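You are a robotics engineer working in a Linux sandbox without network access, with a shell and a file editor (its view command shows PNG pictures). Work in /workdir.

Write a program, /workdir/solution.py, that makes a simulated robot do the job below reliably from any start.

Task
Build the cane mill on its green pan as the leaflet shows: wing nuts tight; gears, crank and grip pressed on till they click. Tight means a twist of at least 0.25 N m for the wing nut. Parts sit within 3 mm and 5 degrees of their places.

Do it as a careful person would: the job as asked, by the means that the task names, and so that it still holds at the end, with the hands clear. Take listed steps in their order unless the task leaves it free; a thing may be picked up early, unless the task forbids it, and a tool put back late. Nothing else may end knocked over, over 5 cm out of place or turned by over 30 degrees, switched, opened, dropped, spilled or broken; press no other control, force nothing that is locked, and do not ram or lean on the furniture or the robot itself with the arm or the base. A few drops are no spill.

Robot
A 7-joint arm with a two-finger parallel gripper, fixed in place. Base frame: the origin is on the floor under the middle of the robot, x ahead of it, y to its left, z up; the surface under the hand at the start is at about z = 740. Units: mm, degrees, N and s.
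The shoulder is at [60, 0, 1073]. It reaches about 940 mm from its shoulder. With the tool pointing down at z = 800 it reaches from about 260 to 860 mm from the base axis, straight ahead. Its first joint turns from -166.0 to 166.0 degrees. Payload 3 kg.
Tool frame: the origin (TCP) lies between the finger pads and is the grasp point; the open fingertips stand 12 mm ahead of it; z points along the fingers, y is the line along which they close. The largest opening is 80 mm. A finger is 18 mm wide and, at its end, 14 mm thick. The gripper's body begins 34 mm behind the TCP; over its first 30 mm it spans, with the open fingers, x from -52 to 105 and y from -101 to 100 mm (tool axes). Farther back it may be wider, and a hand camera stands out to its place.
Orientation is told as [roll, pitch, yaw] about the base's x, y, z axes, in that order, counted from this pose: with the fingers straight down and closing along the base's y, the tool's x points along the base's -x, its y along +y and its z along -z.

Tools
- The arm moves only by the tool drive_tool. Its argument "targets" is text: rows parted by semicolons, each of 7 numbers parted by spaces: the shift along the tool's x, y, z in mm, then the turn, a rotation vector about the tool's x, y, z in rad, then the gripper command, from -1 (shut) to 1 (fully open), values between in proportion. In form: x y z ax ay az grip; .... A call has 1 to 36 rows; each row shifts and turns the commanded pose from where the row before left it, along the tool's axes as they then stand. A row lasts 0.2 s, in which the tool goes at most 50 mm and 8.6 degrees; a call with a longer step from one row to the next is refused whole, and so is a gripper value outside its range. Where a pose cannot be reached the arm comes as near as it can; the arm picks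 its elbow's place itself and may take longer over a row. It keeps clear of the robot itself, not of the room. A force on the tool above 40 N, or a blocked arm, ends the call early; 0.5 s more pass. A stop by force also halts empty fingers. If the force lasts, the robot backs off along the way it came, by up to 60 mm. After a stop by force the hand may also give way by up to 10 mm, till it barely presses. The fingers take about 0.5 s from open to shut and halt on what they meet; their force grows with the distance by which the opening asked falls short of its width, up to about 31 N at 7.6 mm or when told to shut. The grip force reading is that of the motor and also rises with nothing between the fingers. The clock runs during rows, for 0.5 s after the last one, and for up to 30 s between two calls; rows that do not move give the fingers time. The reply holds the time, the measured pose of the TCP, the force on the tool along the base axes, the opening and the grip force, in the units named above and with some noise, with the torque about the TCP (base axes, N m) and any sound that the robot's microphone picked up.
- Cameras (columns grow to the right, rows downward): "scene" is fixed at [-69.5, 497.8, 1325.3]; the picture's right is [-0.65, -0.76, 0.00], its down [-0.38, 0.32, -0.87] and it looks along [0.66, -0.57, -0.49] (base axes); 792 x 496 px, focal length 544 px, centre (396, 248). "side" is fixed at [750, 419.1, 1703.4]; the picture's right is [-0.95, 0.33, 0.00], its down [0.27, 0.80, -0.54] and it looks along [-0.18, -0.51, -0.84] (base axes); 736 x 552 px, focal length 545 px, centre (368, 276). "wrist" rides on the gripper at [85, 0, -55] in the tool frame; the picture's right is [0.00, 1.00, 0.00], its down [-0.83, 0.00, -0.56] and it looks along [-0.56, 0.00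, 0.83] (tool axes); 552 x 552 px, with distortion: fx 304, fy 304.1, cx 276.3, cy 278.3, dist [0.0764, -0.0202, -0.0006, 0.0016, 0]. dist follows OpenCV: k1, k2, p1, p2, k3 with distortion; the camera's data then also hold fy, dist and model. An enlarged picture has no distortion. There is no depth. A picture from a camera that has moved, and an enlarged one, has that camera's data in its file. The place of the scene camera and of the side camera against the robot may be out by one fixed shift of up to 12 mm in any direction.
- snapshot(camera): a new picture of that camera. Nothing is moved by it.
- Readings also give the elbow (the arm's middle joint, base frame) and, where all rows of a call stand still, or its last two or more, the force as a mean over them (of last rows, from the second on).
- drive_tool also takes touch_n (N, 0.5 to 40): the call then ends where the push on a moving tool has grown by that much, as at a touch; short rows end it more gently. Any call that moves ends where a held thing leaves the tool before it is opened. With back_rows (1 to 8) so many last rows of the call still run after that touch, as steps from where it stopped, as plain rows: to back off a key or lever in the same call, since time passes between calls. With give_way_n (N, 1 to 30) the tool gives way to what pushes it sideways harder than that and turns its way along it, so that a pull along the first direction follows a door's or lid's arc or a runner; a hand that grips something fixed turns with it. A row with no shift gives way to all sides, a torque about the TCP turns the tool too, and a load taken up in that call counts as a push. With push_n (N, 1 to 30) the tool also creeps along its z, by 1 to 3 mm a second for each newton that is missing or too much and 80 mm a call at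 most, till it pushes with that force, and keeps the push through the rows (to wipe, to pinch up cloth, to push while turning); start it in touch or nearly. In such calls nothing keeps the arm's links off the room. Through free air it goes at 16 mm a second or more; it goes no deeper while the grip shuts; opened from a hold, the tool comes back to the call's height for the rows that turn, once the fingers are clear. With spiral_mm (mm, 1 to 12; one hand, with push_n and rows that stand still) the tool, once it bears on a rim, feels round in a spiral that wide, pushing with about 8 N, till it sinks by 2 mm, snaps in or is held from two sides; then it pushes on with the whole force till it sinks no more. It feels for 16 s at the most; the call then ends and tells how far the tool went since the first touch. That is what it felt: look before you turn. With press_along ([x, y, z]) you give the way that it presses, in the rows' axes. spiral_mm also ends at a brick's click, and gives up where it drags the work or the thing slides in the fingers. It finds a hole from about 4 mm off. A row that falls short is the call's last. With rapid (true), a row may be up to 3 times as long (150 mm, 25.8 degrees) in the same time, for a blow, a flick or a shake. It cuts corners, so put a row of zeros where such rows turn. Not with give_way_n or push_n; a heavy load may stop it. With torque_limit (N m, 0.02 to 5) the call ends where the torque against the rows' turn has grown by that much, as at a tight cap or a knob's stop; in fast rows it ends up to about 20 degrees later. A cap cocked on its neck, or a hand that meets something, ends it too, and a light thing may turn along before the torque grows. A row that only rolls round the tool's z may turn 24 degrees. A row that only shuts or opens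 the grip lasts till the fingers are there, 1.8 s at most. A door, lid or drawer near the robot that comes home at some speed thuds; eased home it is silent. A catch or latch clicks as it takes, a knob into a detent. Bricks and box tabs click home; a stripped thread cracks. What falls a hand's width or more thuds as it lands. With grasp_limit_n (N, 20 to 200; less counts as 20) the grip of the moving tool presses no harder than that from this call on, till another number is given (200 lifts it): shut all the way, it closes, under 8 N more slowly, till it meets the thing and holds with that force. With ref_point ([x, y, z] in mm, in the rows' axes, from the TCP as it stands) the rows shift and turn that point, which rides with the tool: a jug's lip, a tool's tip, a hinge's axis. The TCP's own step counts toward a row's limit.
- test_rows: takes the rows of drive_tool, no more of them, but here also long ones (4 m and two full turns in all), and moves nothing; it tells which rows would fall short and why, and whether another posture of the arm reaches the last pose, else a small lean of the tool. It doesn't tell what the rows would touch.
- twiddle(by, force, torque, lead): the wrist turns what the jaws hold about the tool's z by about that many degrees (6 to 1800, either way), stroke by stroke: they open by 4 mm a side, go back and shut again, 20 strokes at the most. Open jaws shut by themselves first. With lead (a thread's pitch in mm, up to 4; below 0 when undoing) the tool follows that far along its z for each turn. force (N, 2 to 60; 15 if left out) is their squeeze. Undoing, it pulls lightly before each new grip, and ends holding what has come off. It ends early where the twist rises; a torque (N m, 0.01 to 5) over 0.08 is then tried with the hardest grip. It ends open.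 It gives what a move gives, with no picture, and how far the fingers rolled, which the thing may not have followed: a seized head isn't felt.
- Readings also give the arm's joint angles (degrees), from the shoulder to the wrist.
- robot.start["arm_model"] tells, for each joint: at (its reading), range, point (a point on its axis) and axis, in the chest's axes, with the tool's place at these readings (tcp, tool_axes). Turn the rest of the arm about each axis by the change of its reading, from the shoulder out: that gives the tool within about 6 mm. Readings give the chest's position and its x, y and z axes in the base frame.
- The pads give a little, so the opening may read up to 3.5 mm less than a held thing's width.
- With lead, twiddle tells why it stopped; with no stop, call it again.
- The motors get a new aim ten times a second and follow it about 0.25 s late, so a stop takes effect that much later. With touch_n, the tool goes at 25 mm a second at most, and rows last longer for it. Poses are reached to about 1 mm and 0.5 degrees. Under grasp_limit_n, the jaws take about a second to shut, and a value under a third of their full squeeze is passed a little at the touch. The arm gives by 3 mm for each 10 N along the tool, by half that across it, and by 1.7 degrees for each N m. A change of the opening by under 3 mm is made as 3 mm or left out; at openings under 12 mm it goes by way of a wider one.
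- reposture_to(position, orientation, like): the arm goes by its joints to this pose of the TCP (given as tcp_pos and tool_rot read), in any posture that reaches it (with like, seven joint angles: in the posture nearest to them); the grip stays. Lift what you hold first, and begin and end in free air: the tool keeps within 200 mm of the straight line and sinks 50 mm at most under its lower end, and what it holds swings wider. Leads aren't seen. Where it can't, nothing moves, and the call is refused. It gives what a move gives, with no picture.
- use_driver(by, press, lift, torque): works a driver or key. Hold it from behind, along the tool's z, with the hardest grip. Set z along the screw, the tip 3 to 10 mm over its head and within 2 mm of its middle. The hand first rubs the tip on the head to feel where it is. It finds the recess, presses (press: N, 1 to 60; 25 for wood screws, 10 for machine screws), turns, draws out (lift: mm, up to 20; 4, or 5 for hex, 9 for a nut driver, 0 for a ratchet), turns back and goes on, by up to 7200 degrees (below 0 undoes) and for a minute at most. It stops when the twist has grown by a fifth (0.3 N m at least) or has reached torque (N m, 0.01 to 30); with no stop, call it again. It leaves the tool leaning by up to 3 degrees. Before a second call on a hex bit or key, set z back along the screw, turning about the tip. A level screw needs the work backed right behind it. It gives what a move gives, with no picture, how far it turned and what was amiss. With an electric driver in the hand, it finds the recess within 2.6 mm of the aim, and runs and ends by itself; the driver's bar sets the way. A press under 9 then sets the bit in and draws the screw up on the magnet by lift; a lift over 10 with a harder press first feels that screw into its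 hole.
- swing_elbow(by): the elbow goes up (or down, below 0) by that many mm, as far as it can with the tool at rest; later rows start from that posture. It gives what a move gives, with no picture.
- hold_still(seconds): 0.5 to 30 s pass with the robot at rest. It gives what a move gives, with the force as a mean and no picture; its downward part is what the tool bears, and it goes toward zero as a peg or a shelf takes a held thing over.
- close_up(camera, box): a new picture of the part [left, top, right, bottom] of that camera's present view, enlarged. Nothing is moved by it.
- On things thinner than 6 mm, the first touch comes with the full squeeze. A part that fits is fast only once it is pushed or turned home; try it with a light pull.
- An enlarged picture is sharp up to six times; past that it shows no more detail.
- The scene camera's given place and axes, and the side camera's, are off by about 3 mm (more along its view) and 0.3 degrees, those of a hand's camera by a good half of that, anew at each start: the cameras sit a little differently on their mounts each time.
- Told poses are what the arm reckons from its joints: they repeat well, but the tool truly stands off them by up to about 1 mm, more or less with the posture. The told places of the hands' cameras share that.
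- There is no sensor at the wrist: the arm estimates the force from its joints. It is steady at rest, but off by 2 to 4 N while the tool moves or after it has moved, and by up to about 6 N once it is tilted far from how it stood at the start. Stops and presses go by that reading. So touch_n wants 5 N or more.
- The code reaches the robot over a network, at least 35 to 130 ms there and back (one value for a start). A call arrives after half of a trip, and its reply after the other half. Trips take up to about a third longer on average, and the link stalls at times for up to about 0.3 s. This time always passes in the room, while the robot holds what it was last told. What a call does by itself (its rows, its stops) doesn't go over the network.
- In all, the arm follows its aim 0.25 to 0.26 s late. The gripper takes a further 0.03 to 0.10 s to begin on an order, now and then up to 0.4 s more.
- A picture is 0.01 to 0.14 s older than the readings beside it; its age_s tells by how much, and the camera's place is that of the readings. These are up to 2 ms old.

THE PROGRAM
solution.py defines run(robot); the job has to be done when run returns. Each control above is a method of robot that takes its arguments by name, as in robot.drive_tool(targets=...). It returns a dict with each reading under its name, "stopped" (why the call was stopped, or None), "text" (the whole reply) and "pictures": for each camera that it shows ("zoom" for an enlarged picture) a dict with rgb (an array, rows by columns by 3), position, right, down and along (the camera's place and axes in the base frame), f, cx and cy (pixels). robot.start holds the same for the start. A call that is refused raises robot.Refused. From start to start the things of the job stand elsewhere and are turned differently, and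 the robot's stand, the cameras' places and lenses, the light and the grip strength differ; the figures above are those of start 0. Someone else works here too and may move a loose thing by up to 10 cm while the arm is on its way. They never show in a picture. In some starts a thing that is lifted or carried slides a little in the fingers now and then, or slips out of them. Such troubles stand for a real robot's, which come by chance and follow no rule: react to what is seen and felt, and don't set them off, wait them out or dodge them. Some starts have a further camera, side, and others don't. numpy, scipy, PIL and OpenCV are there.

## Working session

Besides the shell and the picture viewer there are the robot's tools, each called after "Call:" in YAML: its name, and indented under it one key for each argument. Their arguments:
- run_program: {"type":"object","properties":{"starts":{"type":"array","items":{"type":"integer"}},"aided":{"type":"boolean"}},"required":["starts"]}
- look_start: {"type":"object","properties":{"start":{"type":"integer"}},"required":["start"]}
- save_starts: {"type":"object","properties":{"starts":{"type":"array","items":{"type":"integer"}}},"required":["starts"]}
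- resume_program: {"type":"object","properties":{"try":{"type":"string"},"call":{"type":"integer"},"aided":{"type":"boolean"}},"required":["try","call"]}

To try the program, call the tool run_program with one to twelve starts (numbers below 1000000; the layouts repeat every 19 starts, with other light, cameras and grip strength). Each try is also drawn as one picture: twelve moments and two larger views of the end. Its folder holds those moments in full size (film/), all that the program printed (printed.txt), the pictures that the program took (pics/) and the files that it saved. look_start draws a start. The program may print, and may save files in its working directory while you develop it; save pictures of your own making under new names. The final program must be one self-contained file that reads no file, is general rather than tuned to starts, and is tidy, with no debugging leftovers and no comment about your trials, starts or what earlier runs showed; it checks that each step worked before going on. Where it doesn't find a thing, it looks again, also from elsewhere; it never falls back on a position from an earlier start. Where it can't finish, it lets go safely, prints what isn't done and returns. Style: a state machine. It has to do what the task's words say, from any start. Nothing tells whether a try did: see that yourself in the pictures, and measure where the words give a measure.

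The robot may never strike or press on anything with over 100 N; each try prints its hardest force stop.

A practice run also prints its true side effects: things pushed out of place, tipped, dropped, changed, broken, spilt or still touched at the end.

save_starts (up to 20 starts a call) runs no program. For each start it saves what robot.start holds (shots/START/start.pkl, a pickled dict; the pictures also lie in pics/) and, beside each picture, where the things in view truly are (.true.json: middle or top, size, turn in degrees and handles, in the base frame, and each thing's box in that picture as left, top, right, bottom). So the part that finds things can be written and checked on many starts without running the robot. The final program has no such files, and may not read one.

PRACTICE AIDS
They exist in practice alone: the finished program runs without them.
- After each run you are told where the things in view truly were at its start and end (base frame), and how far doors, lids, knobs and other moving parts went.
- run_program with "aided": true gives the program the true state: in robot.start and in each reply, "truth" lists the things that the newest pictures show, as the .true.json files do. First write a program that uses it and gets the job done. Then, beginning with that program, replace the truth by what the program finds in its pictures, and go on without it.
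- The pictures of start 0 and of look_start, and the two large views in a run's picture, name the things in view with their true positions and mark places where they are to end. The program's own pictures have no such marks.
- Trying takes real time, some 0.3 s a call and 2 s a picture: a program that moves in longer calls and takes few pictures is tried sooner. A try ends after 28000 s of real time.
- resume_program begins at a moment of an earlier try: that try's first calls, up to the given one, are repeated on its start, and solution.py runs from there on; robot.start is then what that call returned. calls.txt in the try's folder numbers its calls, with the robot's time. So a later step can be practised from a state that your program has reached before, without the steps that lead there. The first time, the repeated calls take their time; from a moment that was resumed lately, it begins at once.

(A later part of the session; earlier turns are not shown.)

```bash
cd /workdir; sed -n '151,400p' /tmp/o.txt | sed 's/np.float64//g'
```

```text
   wing nut [332.0, 224.0, 751.0] [48.0, 20.0, 23.0] -127.0 0 [740.0, 763.0] 
   wing nut [481.0, 249.0, 751.0] [48.0, 20.0, 23.0] -129.0 0 [740.0, 763.0] 
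===== 9 [357.3, 431.3, 1071.2] [0.0, 0.0, -0.1] [0.0, 0.0, 1073.0] {'scene': ((496, 792, 3), 681.4, [(88.0), (1285.9), (1271.2)]), 'wrist': ((552, 552, 3), 304.0, [(270.7), (431.7), (1127.2)]), 'side': ((552, 736, 3), 636.1, [(4.0), (-764.5), (1516.5)])}
   brass gear [426.0, -274.0, 754.0] [63.0, 63.0, 28.0] 85.0 0 [740.0, 768.0] 
   crank grip [761.0, -297.0, 754.0] [30.0, 30.0, 58.0] -168.0 88 [738.0, 770.0] 
   drive roller [766.0, 329.0, 822.0] [54.0, 54.0, 165.0] -7.0 0 [740.0, 905.0] 
   juice strainer [327.0, 90.0, 756.0] [42.0, 42.0, 32.0] 18.0 0 [740.0, 772.0] 
   mill bridge [643.0, -384.0, 750.0] [300.0, 46.0, 20.0] -88.0 0 [740.0, 760.0] 
   mill crank [286.0, -115.0, 752.0] [137.0, 30.0, 42.0] -108.0 90 [734.0, 771.0] 
   peg board [530.0, 355.0, 754.0] [120.0, 40.0, 28.0] -98.0 0 [740.0, 768.0] 
   roller rack [635.0, 367.0, 749.0] [240.0, 60.0, 19.0] -87.0 0 [740.0, 759.0] 
   side roller [727.0, 81.0, 810.0] [54.0, 54.0, 140.0] -57.0 0 [740.0, 880.0] 
   side roller [757.0, 461.0, 767.0] [54.0, 54.0, 140.0] -83.0 90 [730.0, 803.0] 
   spacer sleeve [525.0, 315.0, 796.0] [22.0, 22.0, 96.0] -98.0 0 [748.0, 844.0] 
   spacer sleeve [536.0, 394.0, 796.0] [22.0, 22.0, 96.0] -98.0 0 [748.0, 844.0] 
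   steel gear [400.0, -389.0, 752.0] [63.0, 63.0, 25.0] 64.0 0 [740.0, 765.0] 
   steel gear [696.0, -97.0, 752.0] [63.0, 63.0, 25.0] 100.0 0 [740.0, 765.0] 
   wing nut [357.0, 342.0, 751.0] [48.0, 20.0, 23.0] -140.0 0 [740.0, 763.0] 
   wing nut [436.0, 291.0, 751.0] [48.0, 20.0, 23.0] -153.0 0 [740.0, 763.0] 
===== 10 [453.8, 5.0, 1165.8] [0.0, 0.0, -0.1] [-0.2, -0.1, 1073.1] {'scene': ((496, 792, 3), 656.6, [(319.0), (918.9), (1119.7)]), 'wrist': ((552, 552, 3), 304.0, [(370.0), (5.2), (1221.4)]), 'side': ((552, 736, 3), 758.3, [(-94.2), (858.9), (1715.4)])}
   brass gear [483.0, -288.0, 754.0] [63.0, 63.0, 28.0] -105.0 0 [740.0, 768.0] 
   crank grip [833.0, -122.0, 754.0] [30.0, 30.0, 58.0] -43.0 88 [738.0, 770.0] 
   drive roller [800.0, 13.0, 822.0] [54.0, 54.0, 165.0] -107.0 0 [740.0, 905.0] 
   juice strainer [780.0, 181.0, 756.0] [42.0, 42.0, 32.0] -86.0 0 [740.0, 772.0] 
   mill bridge [754.0, -339.0, 750.0] [300.0, 46.0, 20.0] -87.0 0 [740.0, 760.0] 
   mill crank [464.0, 10.0, 752.0] [137.0, 30.0, 42.0] -165.0 90 [734.0, 771.0] 
   side roller [817.0, 267.0, 810.0] [54.0, 54.0, 140.0] 162.0 0 [740.0, 880.0] 
   side roller [847.0, 404.0, 767.0] [54.0, 54.0, 140.0] 92.0 90 [728.0, 805.0] 
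   spacer sleeve [541.0, 414.0, 796.0] [22.0, 22.0, 96.0] -67.0 0 [748.0, 844.0] 
   spacer sleeve [572.0, 340.0, 796.0] [22.0, 22.0, 96.0] -67.0 0 [748.0, 844.0] 
   steel gear [596.0, -412.0, 752.0] [63.0, 63.0, 25.0] -94.0 0 [740.0, 765.0] 
   steel gear [872.0, -339.0, 752.0] [63.0, 63.0, 25.0] 77.0 0 [740.0, 765.0] 
   wing nut [656.0, 264.0, 751.0] [48.0, 20.0, 23.0] 4.0 0 [740.0, 763.0] 
   wing nut [805.0, 103.0, 751.0] [48.0, 20.0, 23.0] 52.0 0 [740.0, 763.0] 
===== 11 [468.3, -226.9, 1148.2] [0.0, 0.0, 0.1] [0.1, -0.0, 1072.9] {'scene': ((496, 792, 3), 678.1, [(-35.5), (584.1), (1325.4)]), 'wrist': ((552, 552, 3), 304.0, [(384.2), (-226.6), (1203.9)]), 'side': ((552, 736, 3), 758.3, [(-136.1), (1036.1), (2076.3)])}
   brass gear [506.0, -134.0, 754.0] [63.0, 63.0, 28.0] -178.0 0 [740.0, 768.0] 
   crank grip [620.0, -488.0, 754.0] [30.0, 30.0, 58.0] -101.0 88 [738.0, 770.0] 
   drive roller [532.0, -32.0, 822.0] [54.0, 54.0, 165.0] 85.0 0 [740.0, 905.0] 
   juice strainer [580.0, 204.0, 756.0] [42.0, 42.0, 32.0] -6.0 0 [740.0, 772.0] 
   mill bridge [829.0, -430.0, 750.0] [300.0, 46.0, 20.0] 87.0 0 [740.0, 760.0] 
   mill crank [868.0, -106.0, 752.0] [137.0, 30.0, 42.0] 71.0 90 [734.0, 771.0] 
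   side roller [548.0, 320.0, 810.0] [54.0, 54.0, 140.0] 111.0 0 [740.0, 880.0] 
   side roller [898.0, 317.0, 810.0] [54.0, 54.0, 140.0] -171.0 0 [740.0, 880.0] 
   spacer sleeve [719.0, 266.0, 796.0] [22.0, 22.0, 96.0] -94.0 0 [748.0, 844.0] 
   spacer sleeve [725.0, 346.0, 796.0] [22.0, 22.0, 96.0] -94.0 0 [748.0, 844.0] 
   steel gear [513.0, -460.0, 752.0] [63.0, 63.0, 25.0] 139.0 0 [740.0, 765.0] 
   steel gear [699.0, -322.0, 752.0] [63.0, 63.0, 25.0] -165.0 0 [740.0, 765.0] 
   wing nut [563.0, 98.0, 751.0] [48.0, 20.0, 23.0] -117.0 0 [740.0, 763.0] 
   wing nut [634.0, 186.0, 751.0] [48.0, 20.0, 23.0] -97.0 0 [740.0, 763.0] 
===== 12 [532.9, -167.6, 1102.3] [-0.1, 0.0, 0.0] [-0.1, 0.0, 1073.0] {'scene': ((496, 792, 3), 574.8, [(-52.9), (586.3), (1297.0)]), 'wrist': ((552, 552, 3), 304.0, [(449.0), (-167.6), (1158.0)]), 'side': ((552, 736, 3), 478.4, [(436.8), (623.4), (1644.0)])}
   brass gear [753.0, -536.0, 754.0] [63.0, 63.0, 28.0] -29.0 0 [740.0, 768.0] 
   crank grip [627.0, -547.0, 754.0] [30.0, 30.0, 58.0] 151.0 88 [738.0, 770.0] 
   drive roller [777.0, -96.0, 822.0] [54.0, 54.0, 165.0] 48.0 0 [740.0, 905.0] 
   juice strainer [772.0, 65.0, 756.0] [42.0, 42.0, 32.0] -36.0 0 [740.0, 772.0] 
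   mill bridge [489.0, -424.0, 750.0] [300.0, 46.0, 20.0] -99.0 0 [740.0, 760.0] 
   mill crank [741.0, -268.0, 752.0] [137.0, 30.0, 42.0] 25.0 90 [734.0, 771.0] 
   side roller [574.0, 154.0, 768.0] [54.0, 54.0, 140.0] -63.0 89 [734.0, 801.0] 
   side roller [889.0, 325.0, 810.0] [54.0, 54.0, 140.0] -139.0 0 [740.0, 880.0] 
   spacer sleeve [520.0, 259.0, 796.0] [22.0, 22.0, 96.0] -66.0 0 [748.0, 844.0] 
   spacer sleeve [548.0, 206.0, 800.0] [22.0, 22.0, 96.0] -79.0 28 [752.0, 848.0] 
   steel gear [393.0, -100.0, 752.0] [63.0, 63.0, 25.0] 176.0 0 [740.0, 765.0] 
   steel gear [687.0, -373.0, 752.0] [63.0, 63.0, 25.0] 174.0 0 [740.0, 765.0] 
   wing nut [499.0, 388.0, 751.0] [48.0, 20.0, 23.0] 175.0 0 [740.0, 763.0] 
   wing nut [632.0, 260.0, 751.0] [48.0, 20.0, 23.0] 99.0 0 [740.0, 763.0] 
===== 13 [450.7, -107.3, 1059.8] [-0.3, 0.2, 0.2] [0.1, 0.0, 1073.1] {'scene': ((496, 792, 3), 681.4, [(151.1), (1288.2), (1377.0)]), 'wrist': ((552, 552, 3), 304.0, [(365.1), (-106.6), (1115.7)]), 'side': ((552, 736, 3), 758.3, [(-286.9), (925.7), (1624.6)])}
   brass gear [713.0, -134.0, 754.0] [63.0, 63.0, 28.0] -176.0 0 [740.0, 768.0] 
   crank grip [786.0, -206.0, 754.0] [30.0, 30.0, 58.0] -175.0 88 [738.0, 770.0] 
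   drive roller [367.0, 283.0, 822.0] [54.0, 54.0, 165.0] 29.0 0 [740.0, 905.0] 
   juice strainer [391.0, 107.0, 756.0] [42.0, 42.0, 32.0] 113.0 0 [740.0, 772.0] 
   mill bridge [615.0, -293.0, 750.0] [300.0, 46.0, 20.0] -89.0 0 [740.0, 760.0] 
   mill crank [545.0, -304.0, 752.0] [137.0, 30.0, 42.0] -87.0 90 [734.0, 771.0] 
   side roller [764.0, 403.0, 767.0] [54.0, 54.0, 140.0] -90.0 90 [736.0, 798.0] 
   side roller [817.0, 458.0, 810.0] [54.0, 54.0, 140.0] -128.0 0 [740.0, 880.0] 
   spacer sleeve [444.0, 366.0, 796.0] [22.0, 22.0, 96.0] -108.0 0 [748.0, 844.0] 
   spacer sleeve [469.0, 442.0, 796.0] [22.0, 22.0, 96.0] -108.0 0 [748.0, 844.0] 
   steel gear [443.0, -224.0, 752.0] [63.0, 63.0, 25.0] -32.0 0 [740.0, 765.0] 
   steel gear [706.0, 98.0, 752.0] [63.0, 63.0, 25.0] 21.0 0 [740.0, 765.0] 
   wing nut [447.0, 534.0, 751.0] [48.0, 20.0, 23.0] 148.0 0 [740.0, 763.0] 
   wing nut [734.0, 271.0, 751.0] [48.0, 20.0, 23.0] 15.0 0 [740.0, 763.0] 
===== 14 [462.0, -148.5, 1071.2] [0.0, 0.0, 0.0] [-0.2, -0.0, 1073.1] {'scene': ((496, 792, 3), 658.1, [(202.5), (936.5), (1209.2)]), 'wrist': ((552, 552, 3), 304.0, [(375.5), (-148.0), (1126.9)]), 'side': ((552, 736, 3), 611.8, [(-156.3), (-768.7), (1493.0)])}
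   brass gear [396.0, -362.0, 754.0] [63.0, 63.0, 28.0] -25.0 0 [740.0, 768.0] 
   crank grip [828.0, -439.0, 754.0] [30.0, 30.0, 58.0] 89.0 88 [738.0, 770.0] 
   drive roller [562.0, 126.0, 767.0] [54.0, 54.0, 165.0] 82.0 90 [736.0, 798.0] 
   juice strainer [743.0, -54.0, 756.0] [42.0, 42.0, 32.0] -6.0 0 [740.0, 772.0] 
   mill bridge [704.0, -519.0, 750.0] [300.0, 46.0, 20.0] -92.0 0 [740.0, 760.0] 
   mill crank [461.0, -103.0, 752.0] [137.0, 30.0, 42.0] -98.0 90 [734.0, 771.0] 
   side roller [718.0, 429.0, 767.0] [54.0, 54.0, 140.0] 175.0 90 [736.0, 798.0] 
   side roller [848.0, 217.0, 810.0] [54.0, 54.0, 140.0] 19.0 0 [740.0, 880.0] 
   spacer sleeve [535.0, 245.0, 796.0] [22.0, 22.0, 96.0] -104.0 0 [748.0, 844.0] 
   spacer sleeve [554.0, 323.0, 796.0] [22.0, 22.0, 96.0] -104.0 0 [748.0, 844.0] 
   steel gear [566.0, -504.0, 752.0] [63.0, 63.0, 25.0] 110.0 0 [740.0, 765.0] 
   steel gear [780.0, -136.0, 752.0] [63.0, 63.0, 25.0] 99.0 0 [740.0, 765.0] 
   wing nut [472.0, 125.0, 751.0] [48.0, 20.0, 23.0] -77.0 0 [740.0, 763.0] 
   wing nut [486.0, 16.0, 751.0] [48.0, 20.0, 23.0] -79.0 0 [740.0, 763.0] 
===== 15 [385.5, -101.1, 1129.6] [0.0, 0.1, 0.0] [-0.0, 0.1, 1073.0] {'scene': ((496, 792, 3), 681.4, [(-46.7), (619.1), (1238.8)]), 'wrist': ((552, 552, 3), 304.0, [(299.9), (-102.2), (1185.4)]), 'side': ((552, 736, 3), 505.1, [(94.5), (-599.3), (1734.7)])}
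   brass gear [405.0, -273.0, 754.0] [63.0, 63.0, 28.0] 54.0 0 [740.0, 768.0] 
   crank grip [400.0, -559.0, 754.0] [30.0, 30.0, 58.0] 155.0 88 [738.0, 770.0] 
   drive roller [411.0, 124.0, 822.0] [54.0, 54.0, 165.0] -108.0 0 [740.0, 905.0] 
   juice strainer [348.0, -95.0, 756.0] [42.0, 42.0, 32.0] 100.0 0 [740.0, 772.0] 
   mill bridge [716.0, -413.0, 750.0] [300.0, 46.0, 20.0] -80.0 0 [740.0, 760.0] 
   mill crank [589.0, -339.0, 752.0] [137.0, 30.0, 42.0] 107.0 90 [734.0, 771.0] 
   side roller [729.0, 60.0, 810.0] [54.0, 54.0, 140.0] -12.0 0 [740.0, 880.0] 
   side roller [846.0, 211.0, 810.0] [54.0, 54.0, 140.0] -157.0 0 [740.0, 880.0] 
   spacer sleeve [500.0, 275.0, 796.0] [22.0, 22.0, 96.0] -84.0 0 [748.0, 844.0] 
   spacer sleeve [509.0, 196.0, 796.0] [22.0, 22.0, 96.0] -84.0 0 [748.0, 844.0] 
   steel gear [449.0, -448.0, 752.0] [63.0, 63.0, 25.0] -55.0 0 [740.0, 765.0] 
   steel gear [584.0, -492.0, 752.0] [63.0, 63.0, 25.0] 149.0 0 [740.0, 765.0] 
   wing nut [686.0, -25.0, 751.0] [48.0, 20.0, 23.0] -112.0 0 [740.0, 763.0] 
   wing nut [768.0, 129.0, 751.0] [48.0, 20.0, 23.0] -176.0 0 [740.0, 763.0] 
===== 16 [243.1, 420.0, 1166.4] [0.1, 0.0, 0.0] [0.1, -0.0, 1073.0] {'scene': ((496, 792, 3), 681.4, [(-875.1), (899.0), (1200.2)]), 'wrist': ((552, 552, 3), 304.0, [(158.2), (418.7), (1222.2)]), 'side': ((552, 736, 3), 724.0, [(-382.2), (499.6), (1614.5)])}
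   brass gear [742.0, 192.0, 754.0] [63.0, 63.0, 28.0] 114.0 0 [740.0, 768.0] 
   crank grip [434.0, 215.0, 754.0] [30.0, 30.0, 58.0] 5.0 88 [738.0, 770.0] 
   drive roller [449.0, 732.0, 822.0] [54.0, 54.0, 165.0] 81.0 0 [740.0, 905.0] 
   juice strainer [223.0, 465.0, 756.0] [42.0, 42.0, 32.0] 91.0 0 [740.0, 772.0] 
   mill bridge [749.0, 373.0, 750.0] [300.0, 46.0, 20.0] -40.0 0 [740.0, 760.0] 
   mill crank [551.0, 613.0, 752.0] [137.0, 30.0, 42.0] 160.0 90 [734.0, 771.0] 
   side roller [123.0, 685.0, 810.0] [54.0, 54.0, 140.0] -62.0 0 [740.0, 880.0] 
   side roller [201.0, 633.0, 810.0] [54.0, 54.0, 140.0] 25.0 0 [740.0, 880.0] 
   spacer sleeve [187.0, 754.0, 796.0] [22.0, 22.0, 96.0] -47.0 0 [748.0, 844.0] 
   spacer sleeve [242.0, 696.0, 796.0] [22.0, 22.0, 96.0] -47.0 0 [748.0, 844.0] 
   steel gear [293.0, 397.0, 752.0] [63.0, 63.0, 25.0] 87.0 0 [740.0, 765.0] 
   steel gear [600.0, 99.0, 752.0] [63.0, 63.0, 25.0] -6.0 0 [740.0, 765.0] 
   wing nut [60.0, 780.0, 751.0] [48.0, 20.0, 23.0] 4.0 0 [740.0, 763.0] 
   wing nut [241.0, 550.0, 751.0] [48.0, 20.0, 23.0] -150.0 0 [740.0, 763.0] 
===== 17 [382.0, -187.5, 1163.7] [0.0, 0.0, 0.0] [-0.0, 0.0, 1072.9] {'scene': ((496, 792, 3), 594.2, [(-21.0), (781.1), (1216.3)]), 'wrist': ((552, 552, 3), 304.0, [(295.5), (-187.3), (1219.5)]), 'side': ((552, 736, 3), 608.4, [(87.9), (386.7), (1781.4)])}
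   brass gear [473.0, -438.0, 754.0] [63.0, 63.0, 28.0] -36.0 0 [740.0, 768.0] 
   crank grip [624.0, -223.0, 754.0] [30.0, 30.0, 58.0] -111.0 88 [738.0, 770.0] 
   drive roller [355.0, 130.0, 822.0] [54.0, 54.0, 165.0] -97.0 0 [740.0, 905.0] 
   juice strainer [438.0, 349.0, 756.0] [42.0, 42.0, 32.0] -64.0 0 [740.0, 772.0] 
   mill bridge [651.0, -435.0, 750.0] [300.0, 46.0, 20.0] -48.0 0 [740.0, 760.0] 
   mill crank [393.0, -143.0, 752.0] [137.0, 30.0, 42.0] 144.0 90 [734.0, 771.0] 
   side roller [759.0, 301.0, 767.0] [54.0, 54.0, 140.0] 54.0 90 [730.0, 803.0] 
   side roller [874.0, 324.0, 767.0] [54.0, 54.0, 140.0] 90.0 90 [730.0, 803.0] 
   spacer sleeve [516.0, 329.0, 796.0] [22.0, 22.0, 96.0] -82.0 0 [748.0, 844.0] 
   spacer sleeve [527.0, 250.0, 796.0] [22.0, 22.0, 96.0] -82.0 0 [748.0, 844.0] 
   steel gear [434.0, 66.0, 752.0] [63.0, 63.0, 25.0] -179.0 0 [740.0, 765.0] 
   steel gear [678.0, 77.0, 752.0] [63.0, 63.0, 25.0] -116.0 0 [740.0, 765.0] 
   wing nut [504.0, 468.0, 751.0] [48.0, 20.0, 23.0] 138.0 0 [740.0, 763.0] 
   wing nut [715.0, 194.0, 751.0] [48.0, 20.0, 23.0] -12.0 0 [740.0, 763.0] 
===== 18 [348.8, 146.1, 1072.2] [0.0, 0.1, 0.0] [-0.0, -0.2, 1072.8] {'scene': ((496, 792, 3), 611.4, [(-205.1), (-837.5), (1318.3)]), 'wrist': ((552, 552, 3), 304.0, [(262.6), (146.4), (1127.9)]), 'side': ((552, 736, 3), 573.0, [(846.9), (529.6), (1616.9)])}
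   brass gear [354.0, -384.0, 754.0] [63.0, 63.0, 28.0] 164.0 0 [740.0, 768.0] 
   crank grip [388.0, -601.0, 754.0] [30.0, 30.0, 58.0] 31.0 88 [738.0, 770.0] 
   drive roller [550.0, 31.0, 822.0] [54.0, 54.0, 165.0] 28.0 0 [740.0, 905.0] 
   juice strainer [458.0, 186.0, 756.0] [42.0, 42.0, 32.0] 114.0 0 [740.0, 772.0] 
   mill bridge [724.0, -458.0, 750.0] [300.0, 46.0, 20.0] -108.0 0 [740.0, 760.0] 
   mill crank [597.0, -472.0, 752.0] [137.0, 30.0, 42.0] 94.0 90 [734.0, 771.0] 
   peg board [560.0, 182.0, 754.0] [120.0, 40.0, 28.0] -79.0 0 [740.0, 768.0] 
   side roller [732.0, 274.0, 810.0] [54.0, 54.0, 140.0] -6.0 0 [740.0, 880.0] 
   side roller [769.0, 212.0, 767.0] [54.0, 54.0, 140.0] -72.0 90 [736.0, 798.0] 
   spacer sleeve [553.0, 221.0, 796.0] [22.0, 22.0, 96.0] -79.0 0 [748.0, 844.0] 
   spacer sleeve [568.0, 142.0, 796.0] [22.0, 22.0, 96.0] -79.0 0 [748.0, 844.0] 
   steel gear [499.0, -586.0, 752.0] [63.0, 63.0, 25.0] -119.0 0 [740.0, 765.0] 
   steel gear [711.0, -196.0, 752.0] [63.0, 63.0, 25.0] 92.0 0 [740.0, 765.0] 
   wing nut [409.0, -79.0, 751.0] [48.0, 20.0, 23.0] -30.0 0 [740.0, 763.0] 
   wing nut [418.0, -248.0, 751.0] [48.0, 20.0, 23.0] 146.0 0 [740.0, 763.0] 
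```

```bash
cd /workdir; mkdir -p tmp; python3 -c "
import pickle,numpy as np,cv2
ims=[]
ids=[0,1,2,3,4,6,7,8,9,10,11,12,13,14,15,16,17,18]
for g in range(3):
  ims=[]
  for i in ids[g*6:g*6+6]:
    s=pickle.load(open(f'shots/{i}/start.pkl','rb'))
    im=s['pictures']['scene']['rgb'][:,:,::-1].copy()
    cv2.putText(im,str(i),(10,30),0,1,(0,0,255),2)
    ims.append(im)
  cv2.imwrite(f'tmp/sc{g}.png',np.vstack([np.hstack(ims[k:k+2]) for k in (0,2,4)]))
"
```

```text
(no output)
```

View /workdir/tmp/sc0.png

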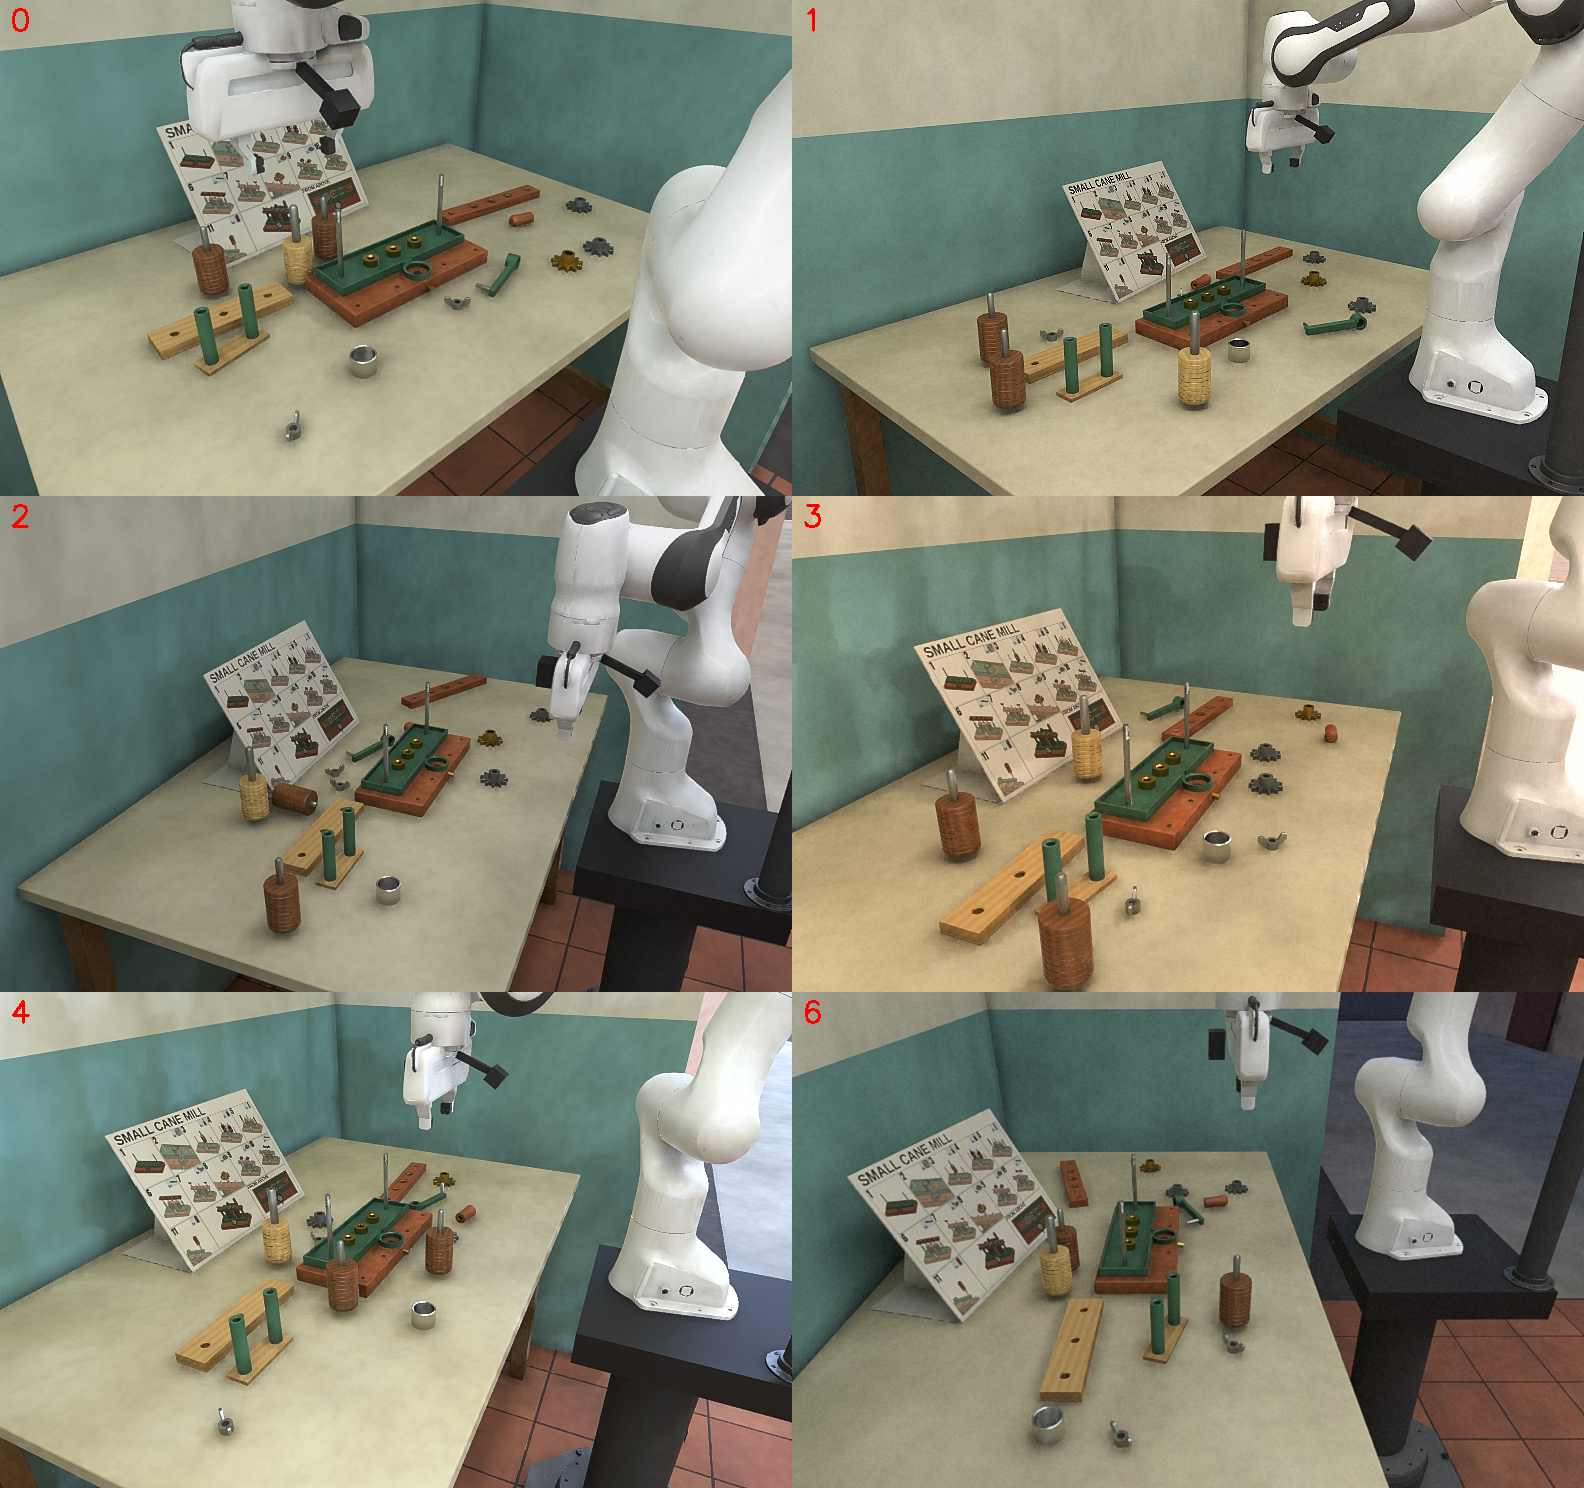

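View /workdir/tmp/sc1.png

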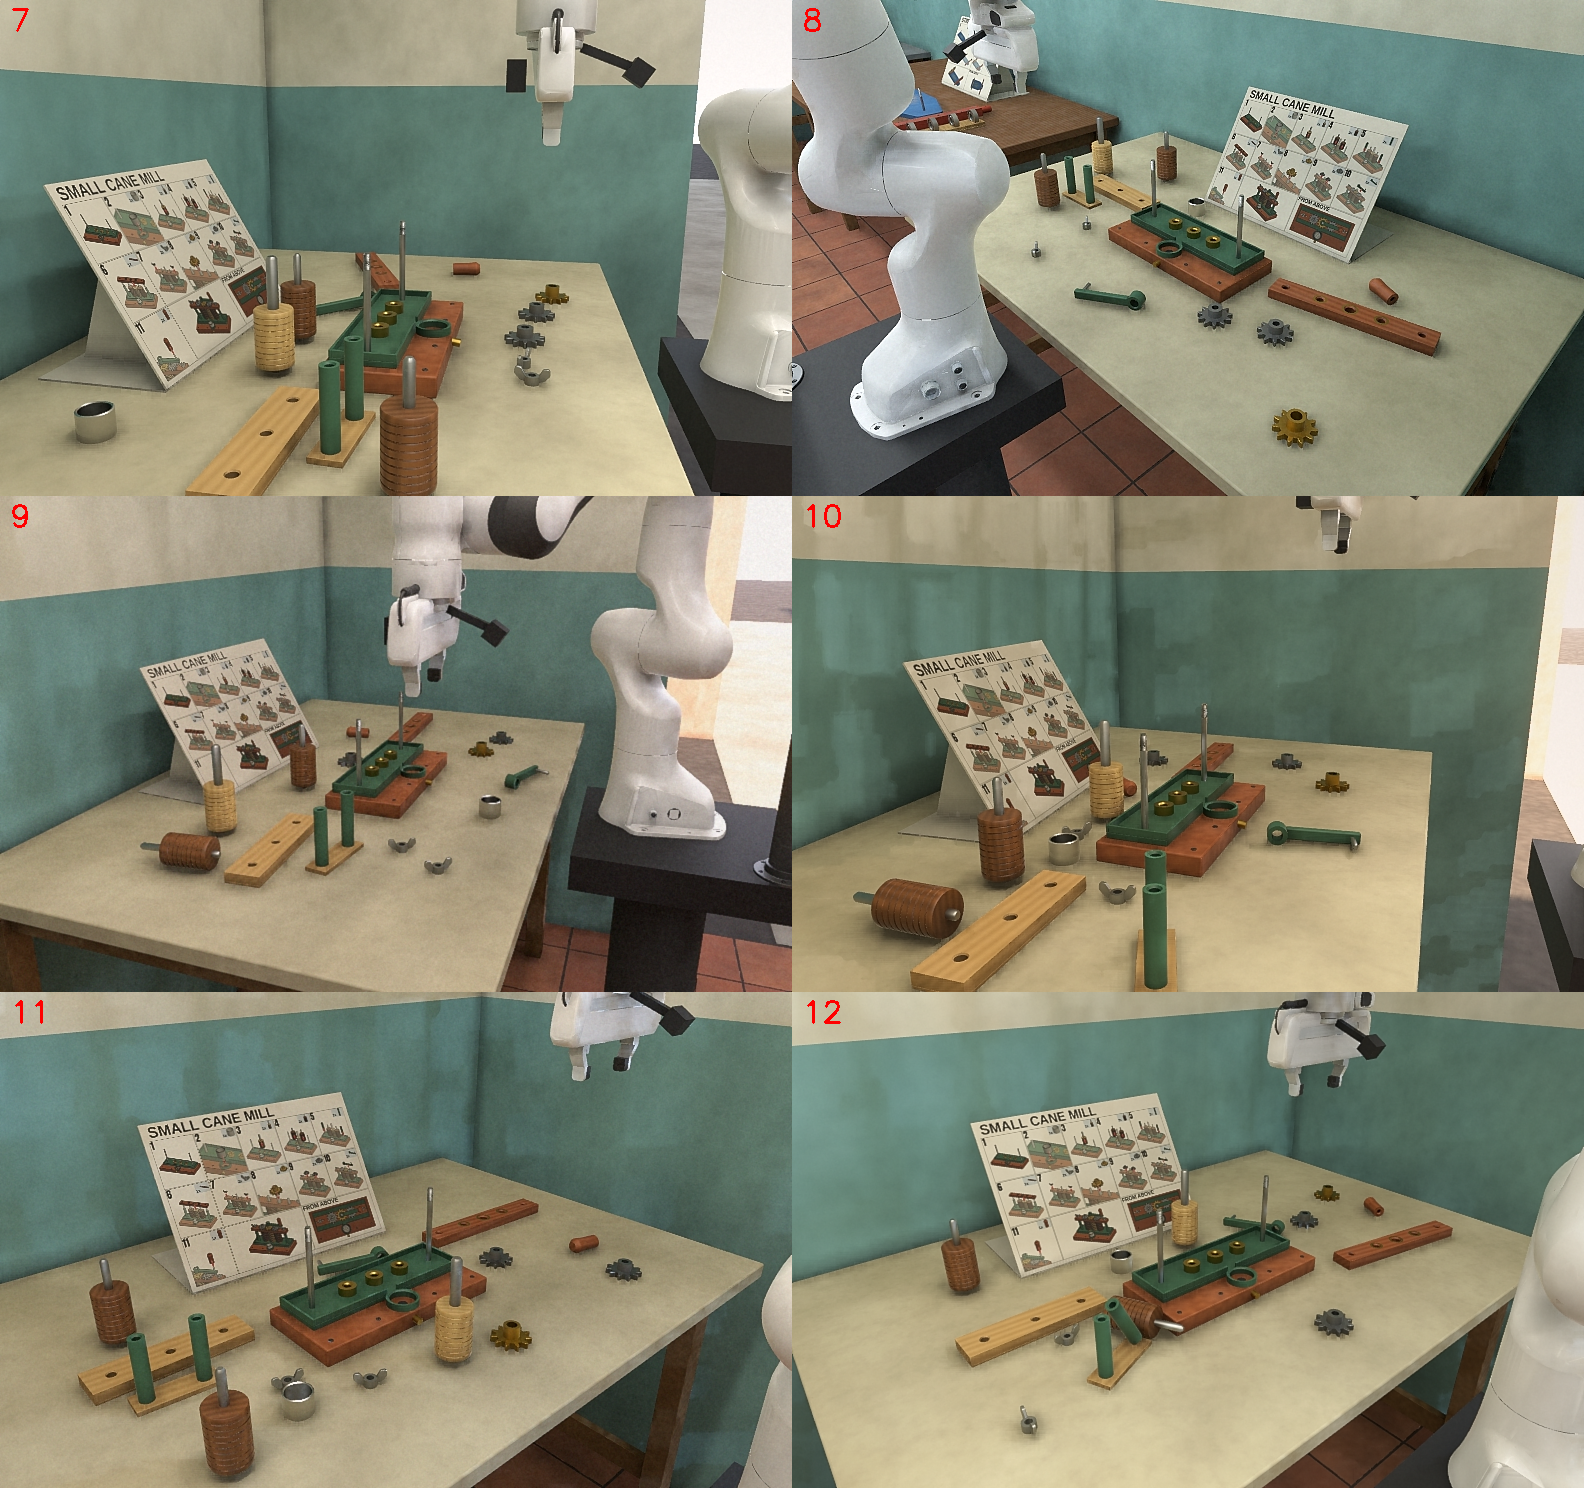

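View /workdir/tmp/sc2.png

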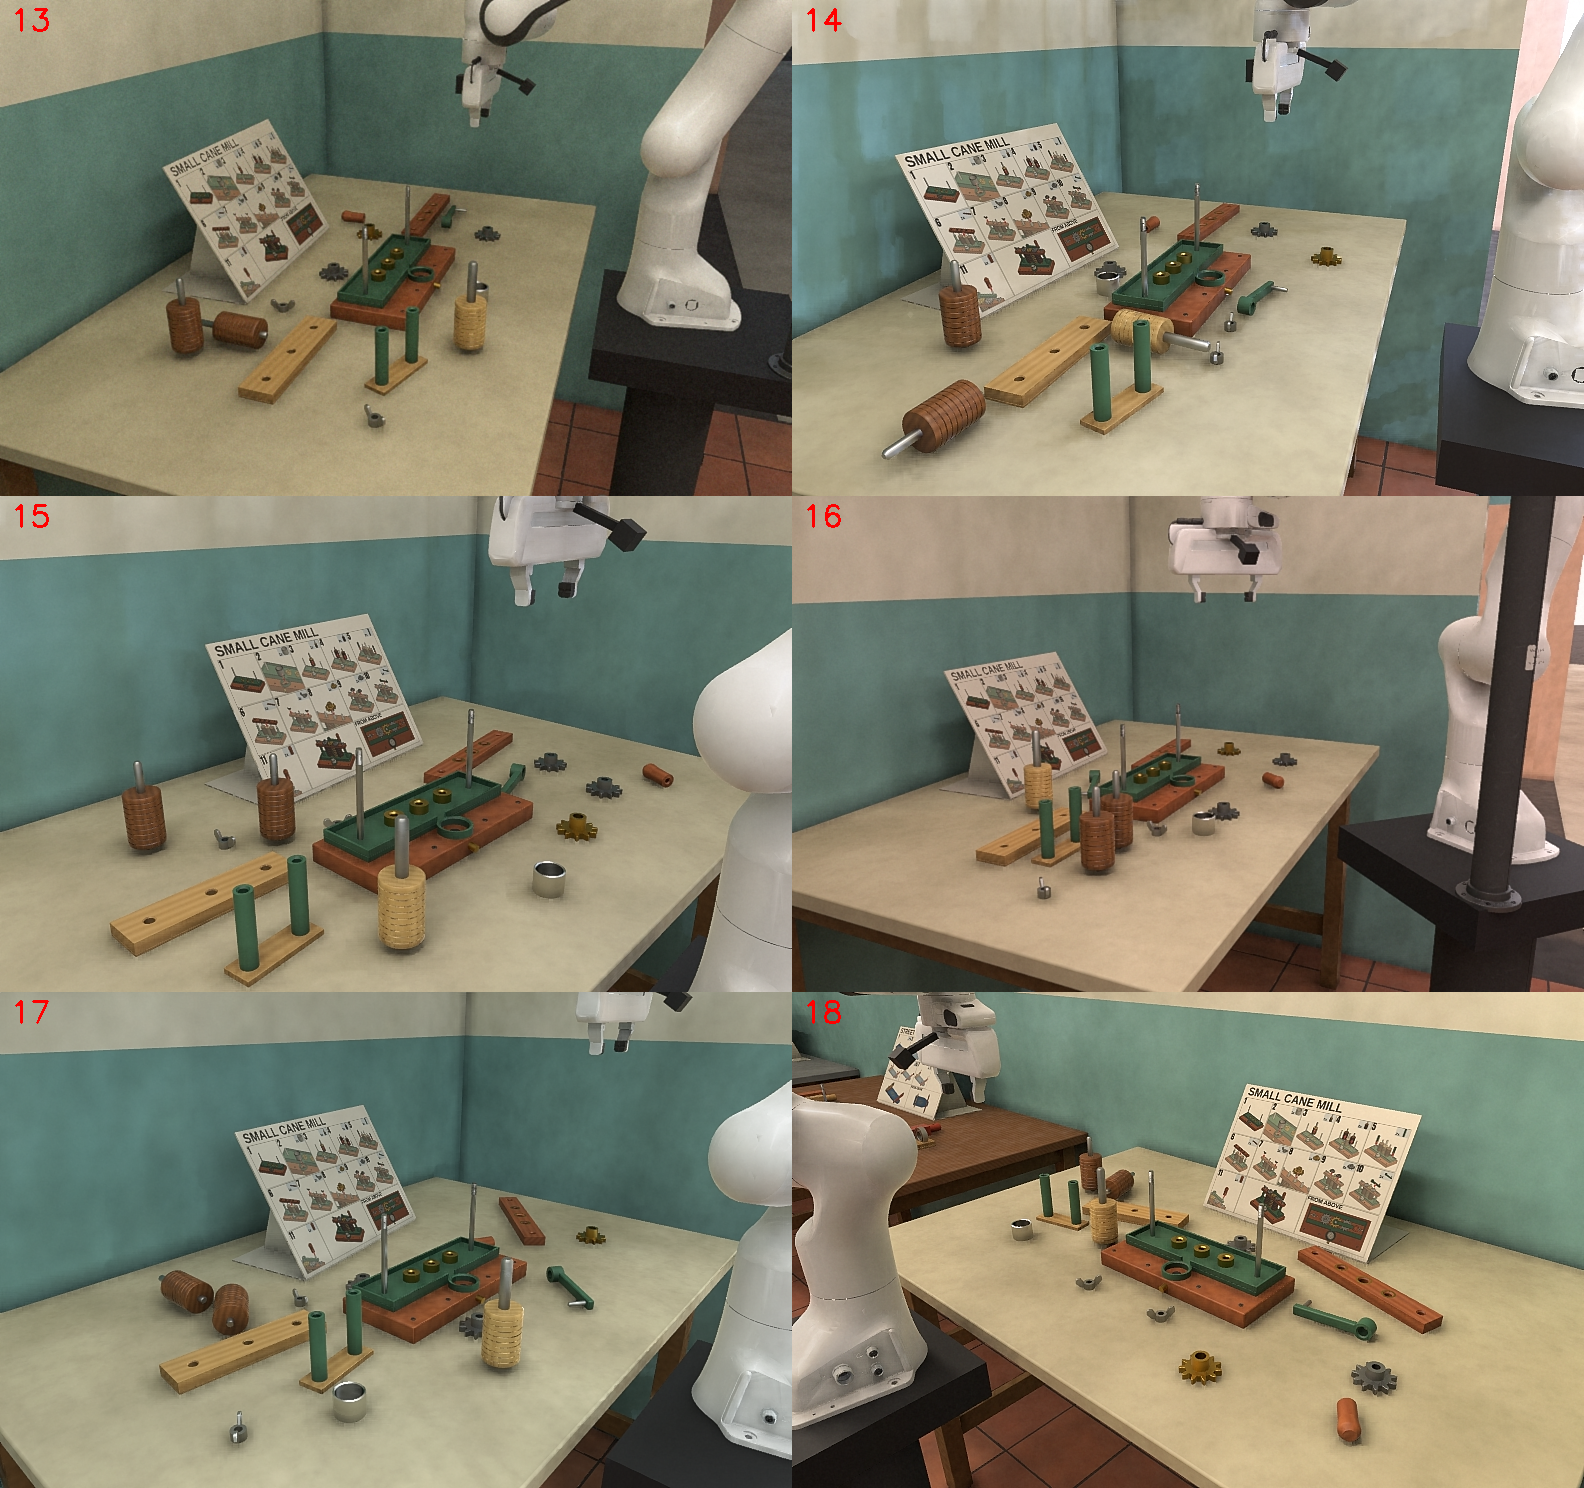

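```bash
cd /workdir; cat > lib0.py <<'EOF'
import numpy as np, math
from scipy.spatial.transform import Rotation as Rot
R0=np.diag([-1.,1.,-1.])
def rpy2R(rpy): return Rot.from_euler('xyz',rpy,degrees=True).as_matrix()@R0
def R2rpy(R): return Rot.from_matrix(R@R0).as_euler('xyz',degrees=True)
class Arm:
    def __init__(s,robot):
        s.r=robot; s.last=robot.start; s.grip=1.0
        s.sync()
    def sync(s):
        s.p=np.array(s.last['tcp_pos'],float); s.R=rpy2R(s.last['tool_rot'])
    def rows(s,p,R,grip,step=45,ang=8.0):
        rv=Rot.from_matrix(s.R.T@R).as_rotvec()
        n=max(1,int(math.ceil(max(np.linalg.norm(p-s.p)/step,np.degrees(np.linalg.norm(rv))/ang))))
        out=[];Rc=s.R.copy()
        for i in range(n):
            d=Rc.T@((p-s.p)/n)
            out.append(list(d)+list(rv/n)+[grip])
            Rc=Rc@Rot.from_rotvec(rv/n).as_matrix()
        return out
    def send(s,rows,**kw):
        for k in range(0,len(rows),36):
            t='; '.join(' '.join('%.5f'%v for v in r) for r in rows[k:k+36])
            s.last=s.r.drive_tool(targets=t,**kw)
            if s.last['stopped']: break
        return s.last
    def go(s,p,R=None,grip=None,step=45,ang=8.0,**kw):
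        p=np.array(p,float); R=s.R if R is None else R
        if grip is not None: s.grip=grip
        r=s.send(s.rows(p,R,s.grip,step,ang),**kw)
        if r['stopped']: s.sync()
        else: s.p,s.R=p,R
        return r
EOF
cat lib0.py > solution.py; cat >> solution.py <<'EOF'
def run(robot):
    a=Arm(robot)
    r=a.go([520,60,1150],rpy2R([0,-25,0]))
    print(r['text']); print(r.keys(), r['pictures'].keys())
    r=robot.snapshot(camera='wrist'); print(r['text'])
    r=robot.close_up(camera='wrist',box=[100,100,450,450]); print(r['text']); print({k:(v if k!='rgb' else v.shape) for k,v in r['pictures']['zoom'].items()})
    r=robot.close_up(camera='scene',box=[150,100,380,270]); print(r['text']); print({k:(v if k!='rgb' else v.shape) for k,v in r['pictures']['zoom'].items()})
    print(r.get('truth'))
EOF
```

```text
(no output)
```

Call:
run_program:
  starts: [11]
  aided: true

```text
start 11: the program ran to its end; ended at 3 s after 4 calls; force stops 0; side effects: none; picture: runs/002_start11/film.png
truly, at the start (base frame, mm): side roller middle [548.0, 320.0, 810.0], turned 111.0 degrees; side roller middle [898.0, 317.0, 810.0], turned -171.0 degrees; drive roller middle [532.0, -32.0, 822.0], turned 85.0 degrees; spacer sleeve middle [725.0, 346.0, 796.0], turned -94.0 degrees; spacer sleeve middle [719.0, 266.0, 796.0], turned -94.0 degrees; mill bridge middle [829.0, -430.0, 750.0], turned 87.0 degrees; juice strainer middle [580.0, 204.0, 756.0], turned -6.0 degrees; wing nut middle [634.0, 186.0, 751.0], turned -97.0 degrees; wing nut middle [563.0, 98.0, 751.0], turned -117.0 degrees; brass gear middle [506.0, -134.0, 754.0], turned -178.0 degrees; steel gear middle [699.0, -322.0, 752.0], turned -165.0 degrees; steel gear middle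 [513.0, -460.0, 752.0], turned 139.0 degrees; mill crank middle [868.0, -106.0, 752.0], turned 71.0 degrees; crank grip middle [620.0, -488.0, 754.0], turned -101.0 degrees
truly, at the end (base frame, mm): side roller middle [548.0, 320.0, 810.0], turned 111.0 degrees; side roller middle [898.0, 317.0, 810.0], turned -171.0 degrees; drive roller middle [532.0, -32.0, 822.0], turned 85.0 degrees; spacer sleeve middle [725.0, 346.0, 796.0], turned -94.0 degrees; spacer sleeve middle [719.0, 266.0, 796.0], turned -94.0 degrees; mill bridge middle [829.0, -430.0, 750.0], turned 87.0 degrees; juice strainer middle [580.0, 204.0, 756.0], turned -6.0 degrees; wing nut middle [634.0, 186.0, 751.0], turned -97.0 degrees; wing nut middle [563.0, 98.0, 751.0], turned -117.0 degrees; brass gear middle [506.0, -134.0, 754.0], turned -178.0 degrees; steel gear middle [699.0, -322.0, 752.0], turned -165.0 degrees; steel gear middle [513.0, -460.0, 752.0], turned 139.0 degrees; mill crank middle [868.0, -106.0, 752.0], turned 71.0 degrees; crank grip middle [620.0, -488.0, 754.0], turned -101.0 degrees
8]), 'right': array([-0.0043,  1.    ,  0.0014]), 'down': array([0.5158, 0.001 , 0.8567]), 'along': array([ 0.8567,  0.0044, -0.5158]), 'f': 490.0, 'cx': 278.5, 'cy': 280.6, 'age_s': 0.075, 'rgb': (552, 552, 3)}
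2.92 times; it has an f, cx and cy of its own
{'position': array([ -35.5,  584.1, 1325.4]), 'right': array([-0.6607, -0.7506,  0.    ]), 'down': array([-0.3189,  0.2807, -0.9053]), 'along': array([ 0.6796, -0.5981, -0.4248]), 'f': 1978.6, 'cx': 778.2, 'cy': 431.8, 'age_s': 0.086, 'rgb': (496, 792, 3)}
[{'name': 'side roller', 'centre': [548.0, 320.0, 810.0], 'size': [54.0, 54.0, 140.0], 'yaw': 111.0, 'tilt': 0, 'foot_top_z': [740.0, 880.0]}, {'name': 'side roller', 'centre': [898.0, 317.0, 810.0], 'size': [54.0, 54.0, 140.0], 'yaw': -171.0, 'tilt': 0, 'foot_top_z': [740.0, 880.0]}, {'name': 'drive roller', 'centre': [532.0, -32.0, 822.0], 'size': [54.0, 54.0, 165.0], 'yaw': 85.0, 'tilt': 0, 'foot_top_z': [740.0, 905.0]}, {'name': 'spacer sleeve', 'centre': [725.0, 346.0, 796.0], 'size': [22.0, 22.0, 96.0], 'yaw': -94.0, 'tilt': 0, 'foot_top_z': [748.0, 844.0]}, {'name': 'spacer sleeve', 'centre': [719.0, 266.0, 796.0], 'size': [22.0, 22.0, 96.0], 'yaw': -94.0, 'tilt': 0, 'foot_top_z': [748.0, 844.0]}, {'name': 'mill bridge', 'centre': [829.0, -430.0, 750.0], 'size': [300.0, 46.0, 20.0], 'yaw': 87.0, 'tilt': 0, 'foot_top_z': [740.0, 760.0]}, {'name': 'juice strainer', 'centre': [580.0, 204.0, 756.0], 'size': [42.0, 42.0, 32.0], 'yaw': -6.0, 'tilt': 0, 'foot_top_z': [740.0, 772.0]}, {'name': 'wing nut', 'centre': [634.0, 186.0, 751.0], 'size': [48.0, 20.0, 23.0], 'yaw': -97.0, 'tilt': 0, 'foot_top_z': [740.0, 763.0]}, {'name': 'wing nut', 'centre': [563.0, 98.0, 751.0], 'size': [48.0, 20.0, 23.0], 'yaw': -117.0, 'tilt': 0, 'foot_top_z': [740.0, 763.0]}, {'name': 'brass gear', 'centre': [506.0, -134.0, 754.0], 'size': [63.0, 63.0, 28.0], 'yaw': -178.0, 'tilt': 0, 'foot_top_z': [740.0, 768.0]}, {'name': 'steel gear', 'centre': [699.0, -322.0, 752.0], 'size': [63.0, 63.0, 25.0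], 'yaw': -165.0, 'tilt': 0, 'foot_top_z': [740.0, 765.0]}, {'name': 'steel gear', 'centre': [513.0, -460.0, 752.0], 'size': [63.0, 63.0, 25.0], 'yaw': 139.0, 'tilt': 0, 'foot_top_z': [740.0, 765.0]}, {'name': 'mill crank', 'centre': [868.0, -106.0, 752.0], 'size': [137.0, 30.0, 42.0], 'yaw': 71.0, 'tilt': 90, 'foot_top_z': [734.0, 771.0]}, {'name': 'crank grip', 'centre': [620.0, -488.0, 754.0], 'size': [30.0, 30.0, 58.0], 'yaw': -101.0, 'tilt': 88, 'foot_top_z': [738.0, 770.0]}]
```

```bash
cd /workdir; ls -R runs/002_start11; cat runs/002_start11/printed.txt | cut -c1-600; cat runs/002_start11/calls.txt | cut -c1-300
```

```text
runs/002_start11:
calls.txt
film
film.png
pics
printed.txt
solution.py

runs/002_start11/film:
00_0s.png
01_0s.png
02_0s.png
03_0s.png
04_0s.png
05_0s.png
06_3s.png
07_3s.png
08_3s.png
09_3s.png
10_3s.png
11_3s.png

runs/002_start11/pics:
000_scene.json
000_scene.png
000_side.json
000_side.png
000_wrist.json
000_wrist.png
002_wrist.json
002_wrist.png
003_zoom.json
003_zoom.png
004_zoom.json
004_zoom.png
clock: 2.2
tcp_pos: [519.5, 60.8, 1149.9]
tool_rot: [0.0, -24.8, 0.1]
contact_force: [1.6, 1.6, -0.4]
ft_torque: [-0.01, -0.11, -0.02]
grip_width: 80.0
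grip_force: 0.0
joint angles: [7.9, -29.8, 0.4, 144.7, -4.9, 40.7, 11.2]
elbow: [-25.0, -11.1, 1387.9]
joints allow a turn about the tool's z of: [150.0, -260.0]
chest position: [0.1, -0.0, 1072.9]
chest axes: [[1.0, 0.0001, 0.0], [-0.0001, 1.0, 0.0], [0.0, 0.0, 1.0]]
dict_keys(['stopped', 'text', 'clock', 'tcp_pos', 'tool_rot', 'contact_force', 'ft_torque', 'grip_width', 'grip_force', 'joint angles', 'elbow', "joints allow a turn about the tool's z of", 'chest position', 'chest axes', 'truth', 'pictures']) dict_keys([])
taken
1.61 times; it has an f, cx and cy of its own
{'position': array([ 420.2,   60.7, 1164.8]), 'right': array([-0.0043,  1.    ,  0.0014]), 'down': array([0.5158, 0.001 , 0.8567]), 'along': array([ 0.8567,  0.0044, -0.5158]), 'f': 490.0, 'cx': 278.5, 'cy': 280.6, 'age_s': 0.075, 'rgb': (552, 552, 3)}
2.92 times; it has an f, cx and cy of its own
{'position': array([ -35.5,  584.1, 1325.4]), 'right': array([-0.6607, -0.7506,  0.    ]), 'down': array([-0.3189,  0.2807, -0.9053]), 'along': array([ 0.6796, -0.5981, -0.4248]), 'f': 1978.6, 'cx': 778.2, 'cy': 431.8, 'age_s': 0.086, 'rgb': (496, 792, 3)}
[{'name': 'side roller', 'centre': [548.0, 320.0, 810.0], 'size': [54.0, 54.0, 140.0], 'yaw': 111.0, 'tilt': 0, 'foot_top_z': [740.0, 880.0]}, {'name': 'side roller', 'centre': [898.0, 317.0, 810.0], 'size': [54.0, 54.0, 140.0], 'yaw': -171.0, 'tilt': 0, 'foot_top_z': [740.0, 880.0]}, {'name': 'drive roller', 'centre': [532.0, -32.0, 822.0], 'size': [54.0, 54.0, 165.0], 'yaw': 85.0, 'tilt': 0, 'foot_top_z': [740.0, 905.0]}, {'name': 'spacer sleeve', 'centre': [725.0, 346.0, 796.0], 'size': [22.0, 22.0, 96.0], 'yaw': -94.0, 'tilt': 0, 'foot_top_z': [748.0, 844.0]}, {'name': 'spacer sleeve', 'ce
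1 2.2 s drive_tool
2 2.3 s snapshot
3 2.4 s close_up
4 2.5 s close_up
```

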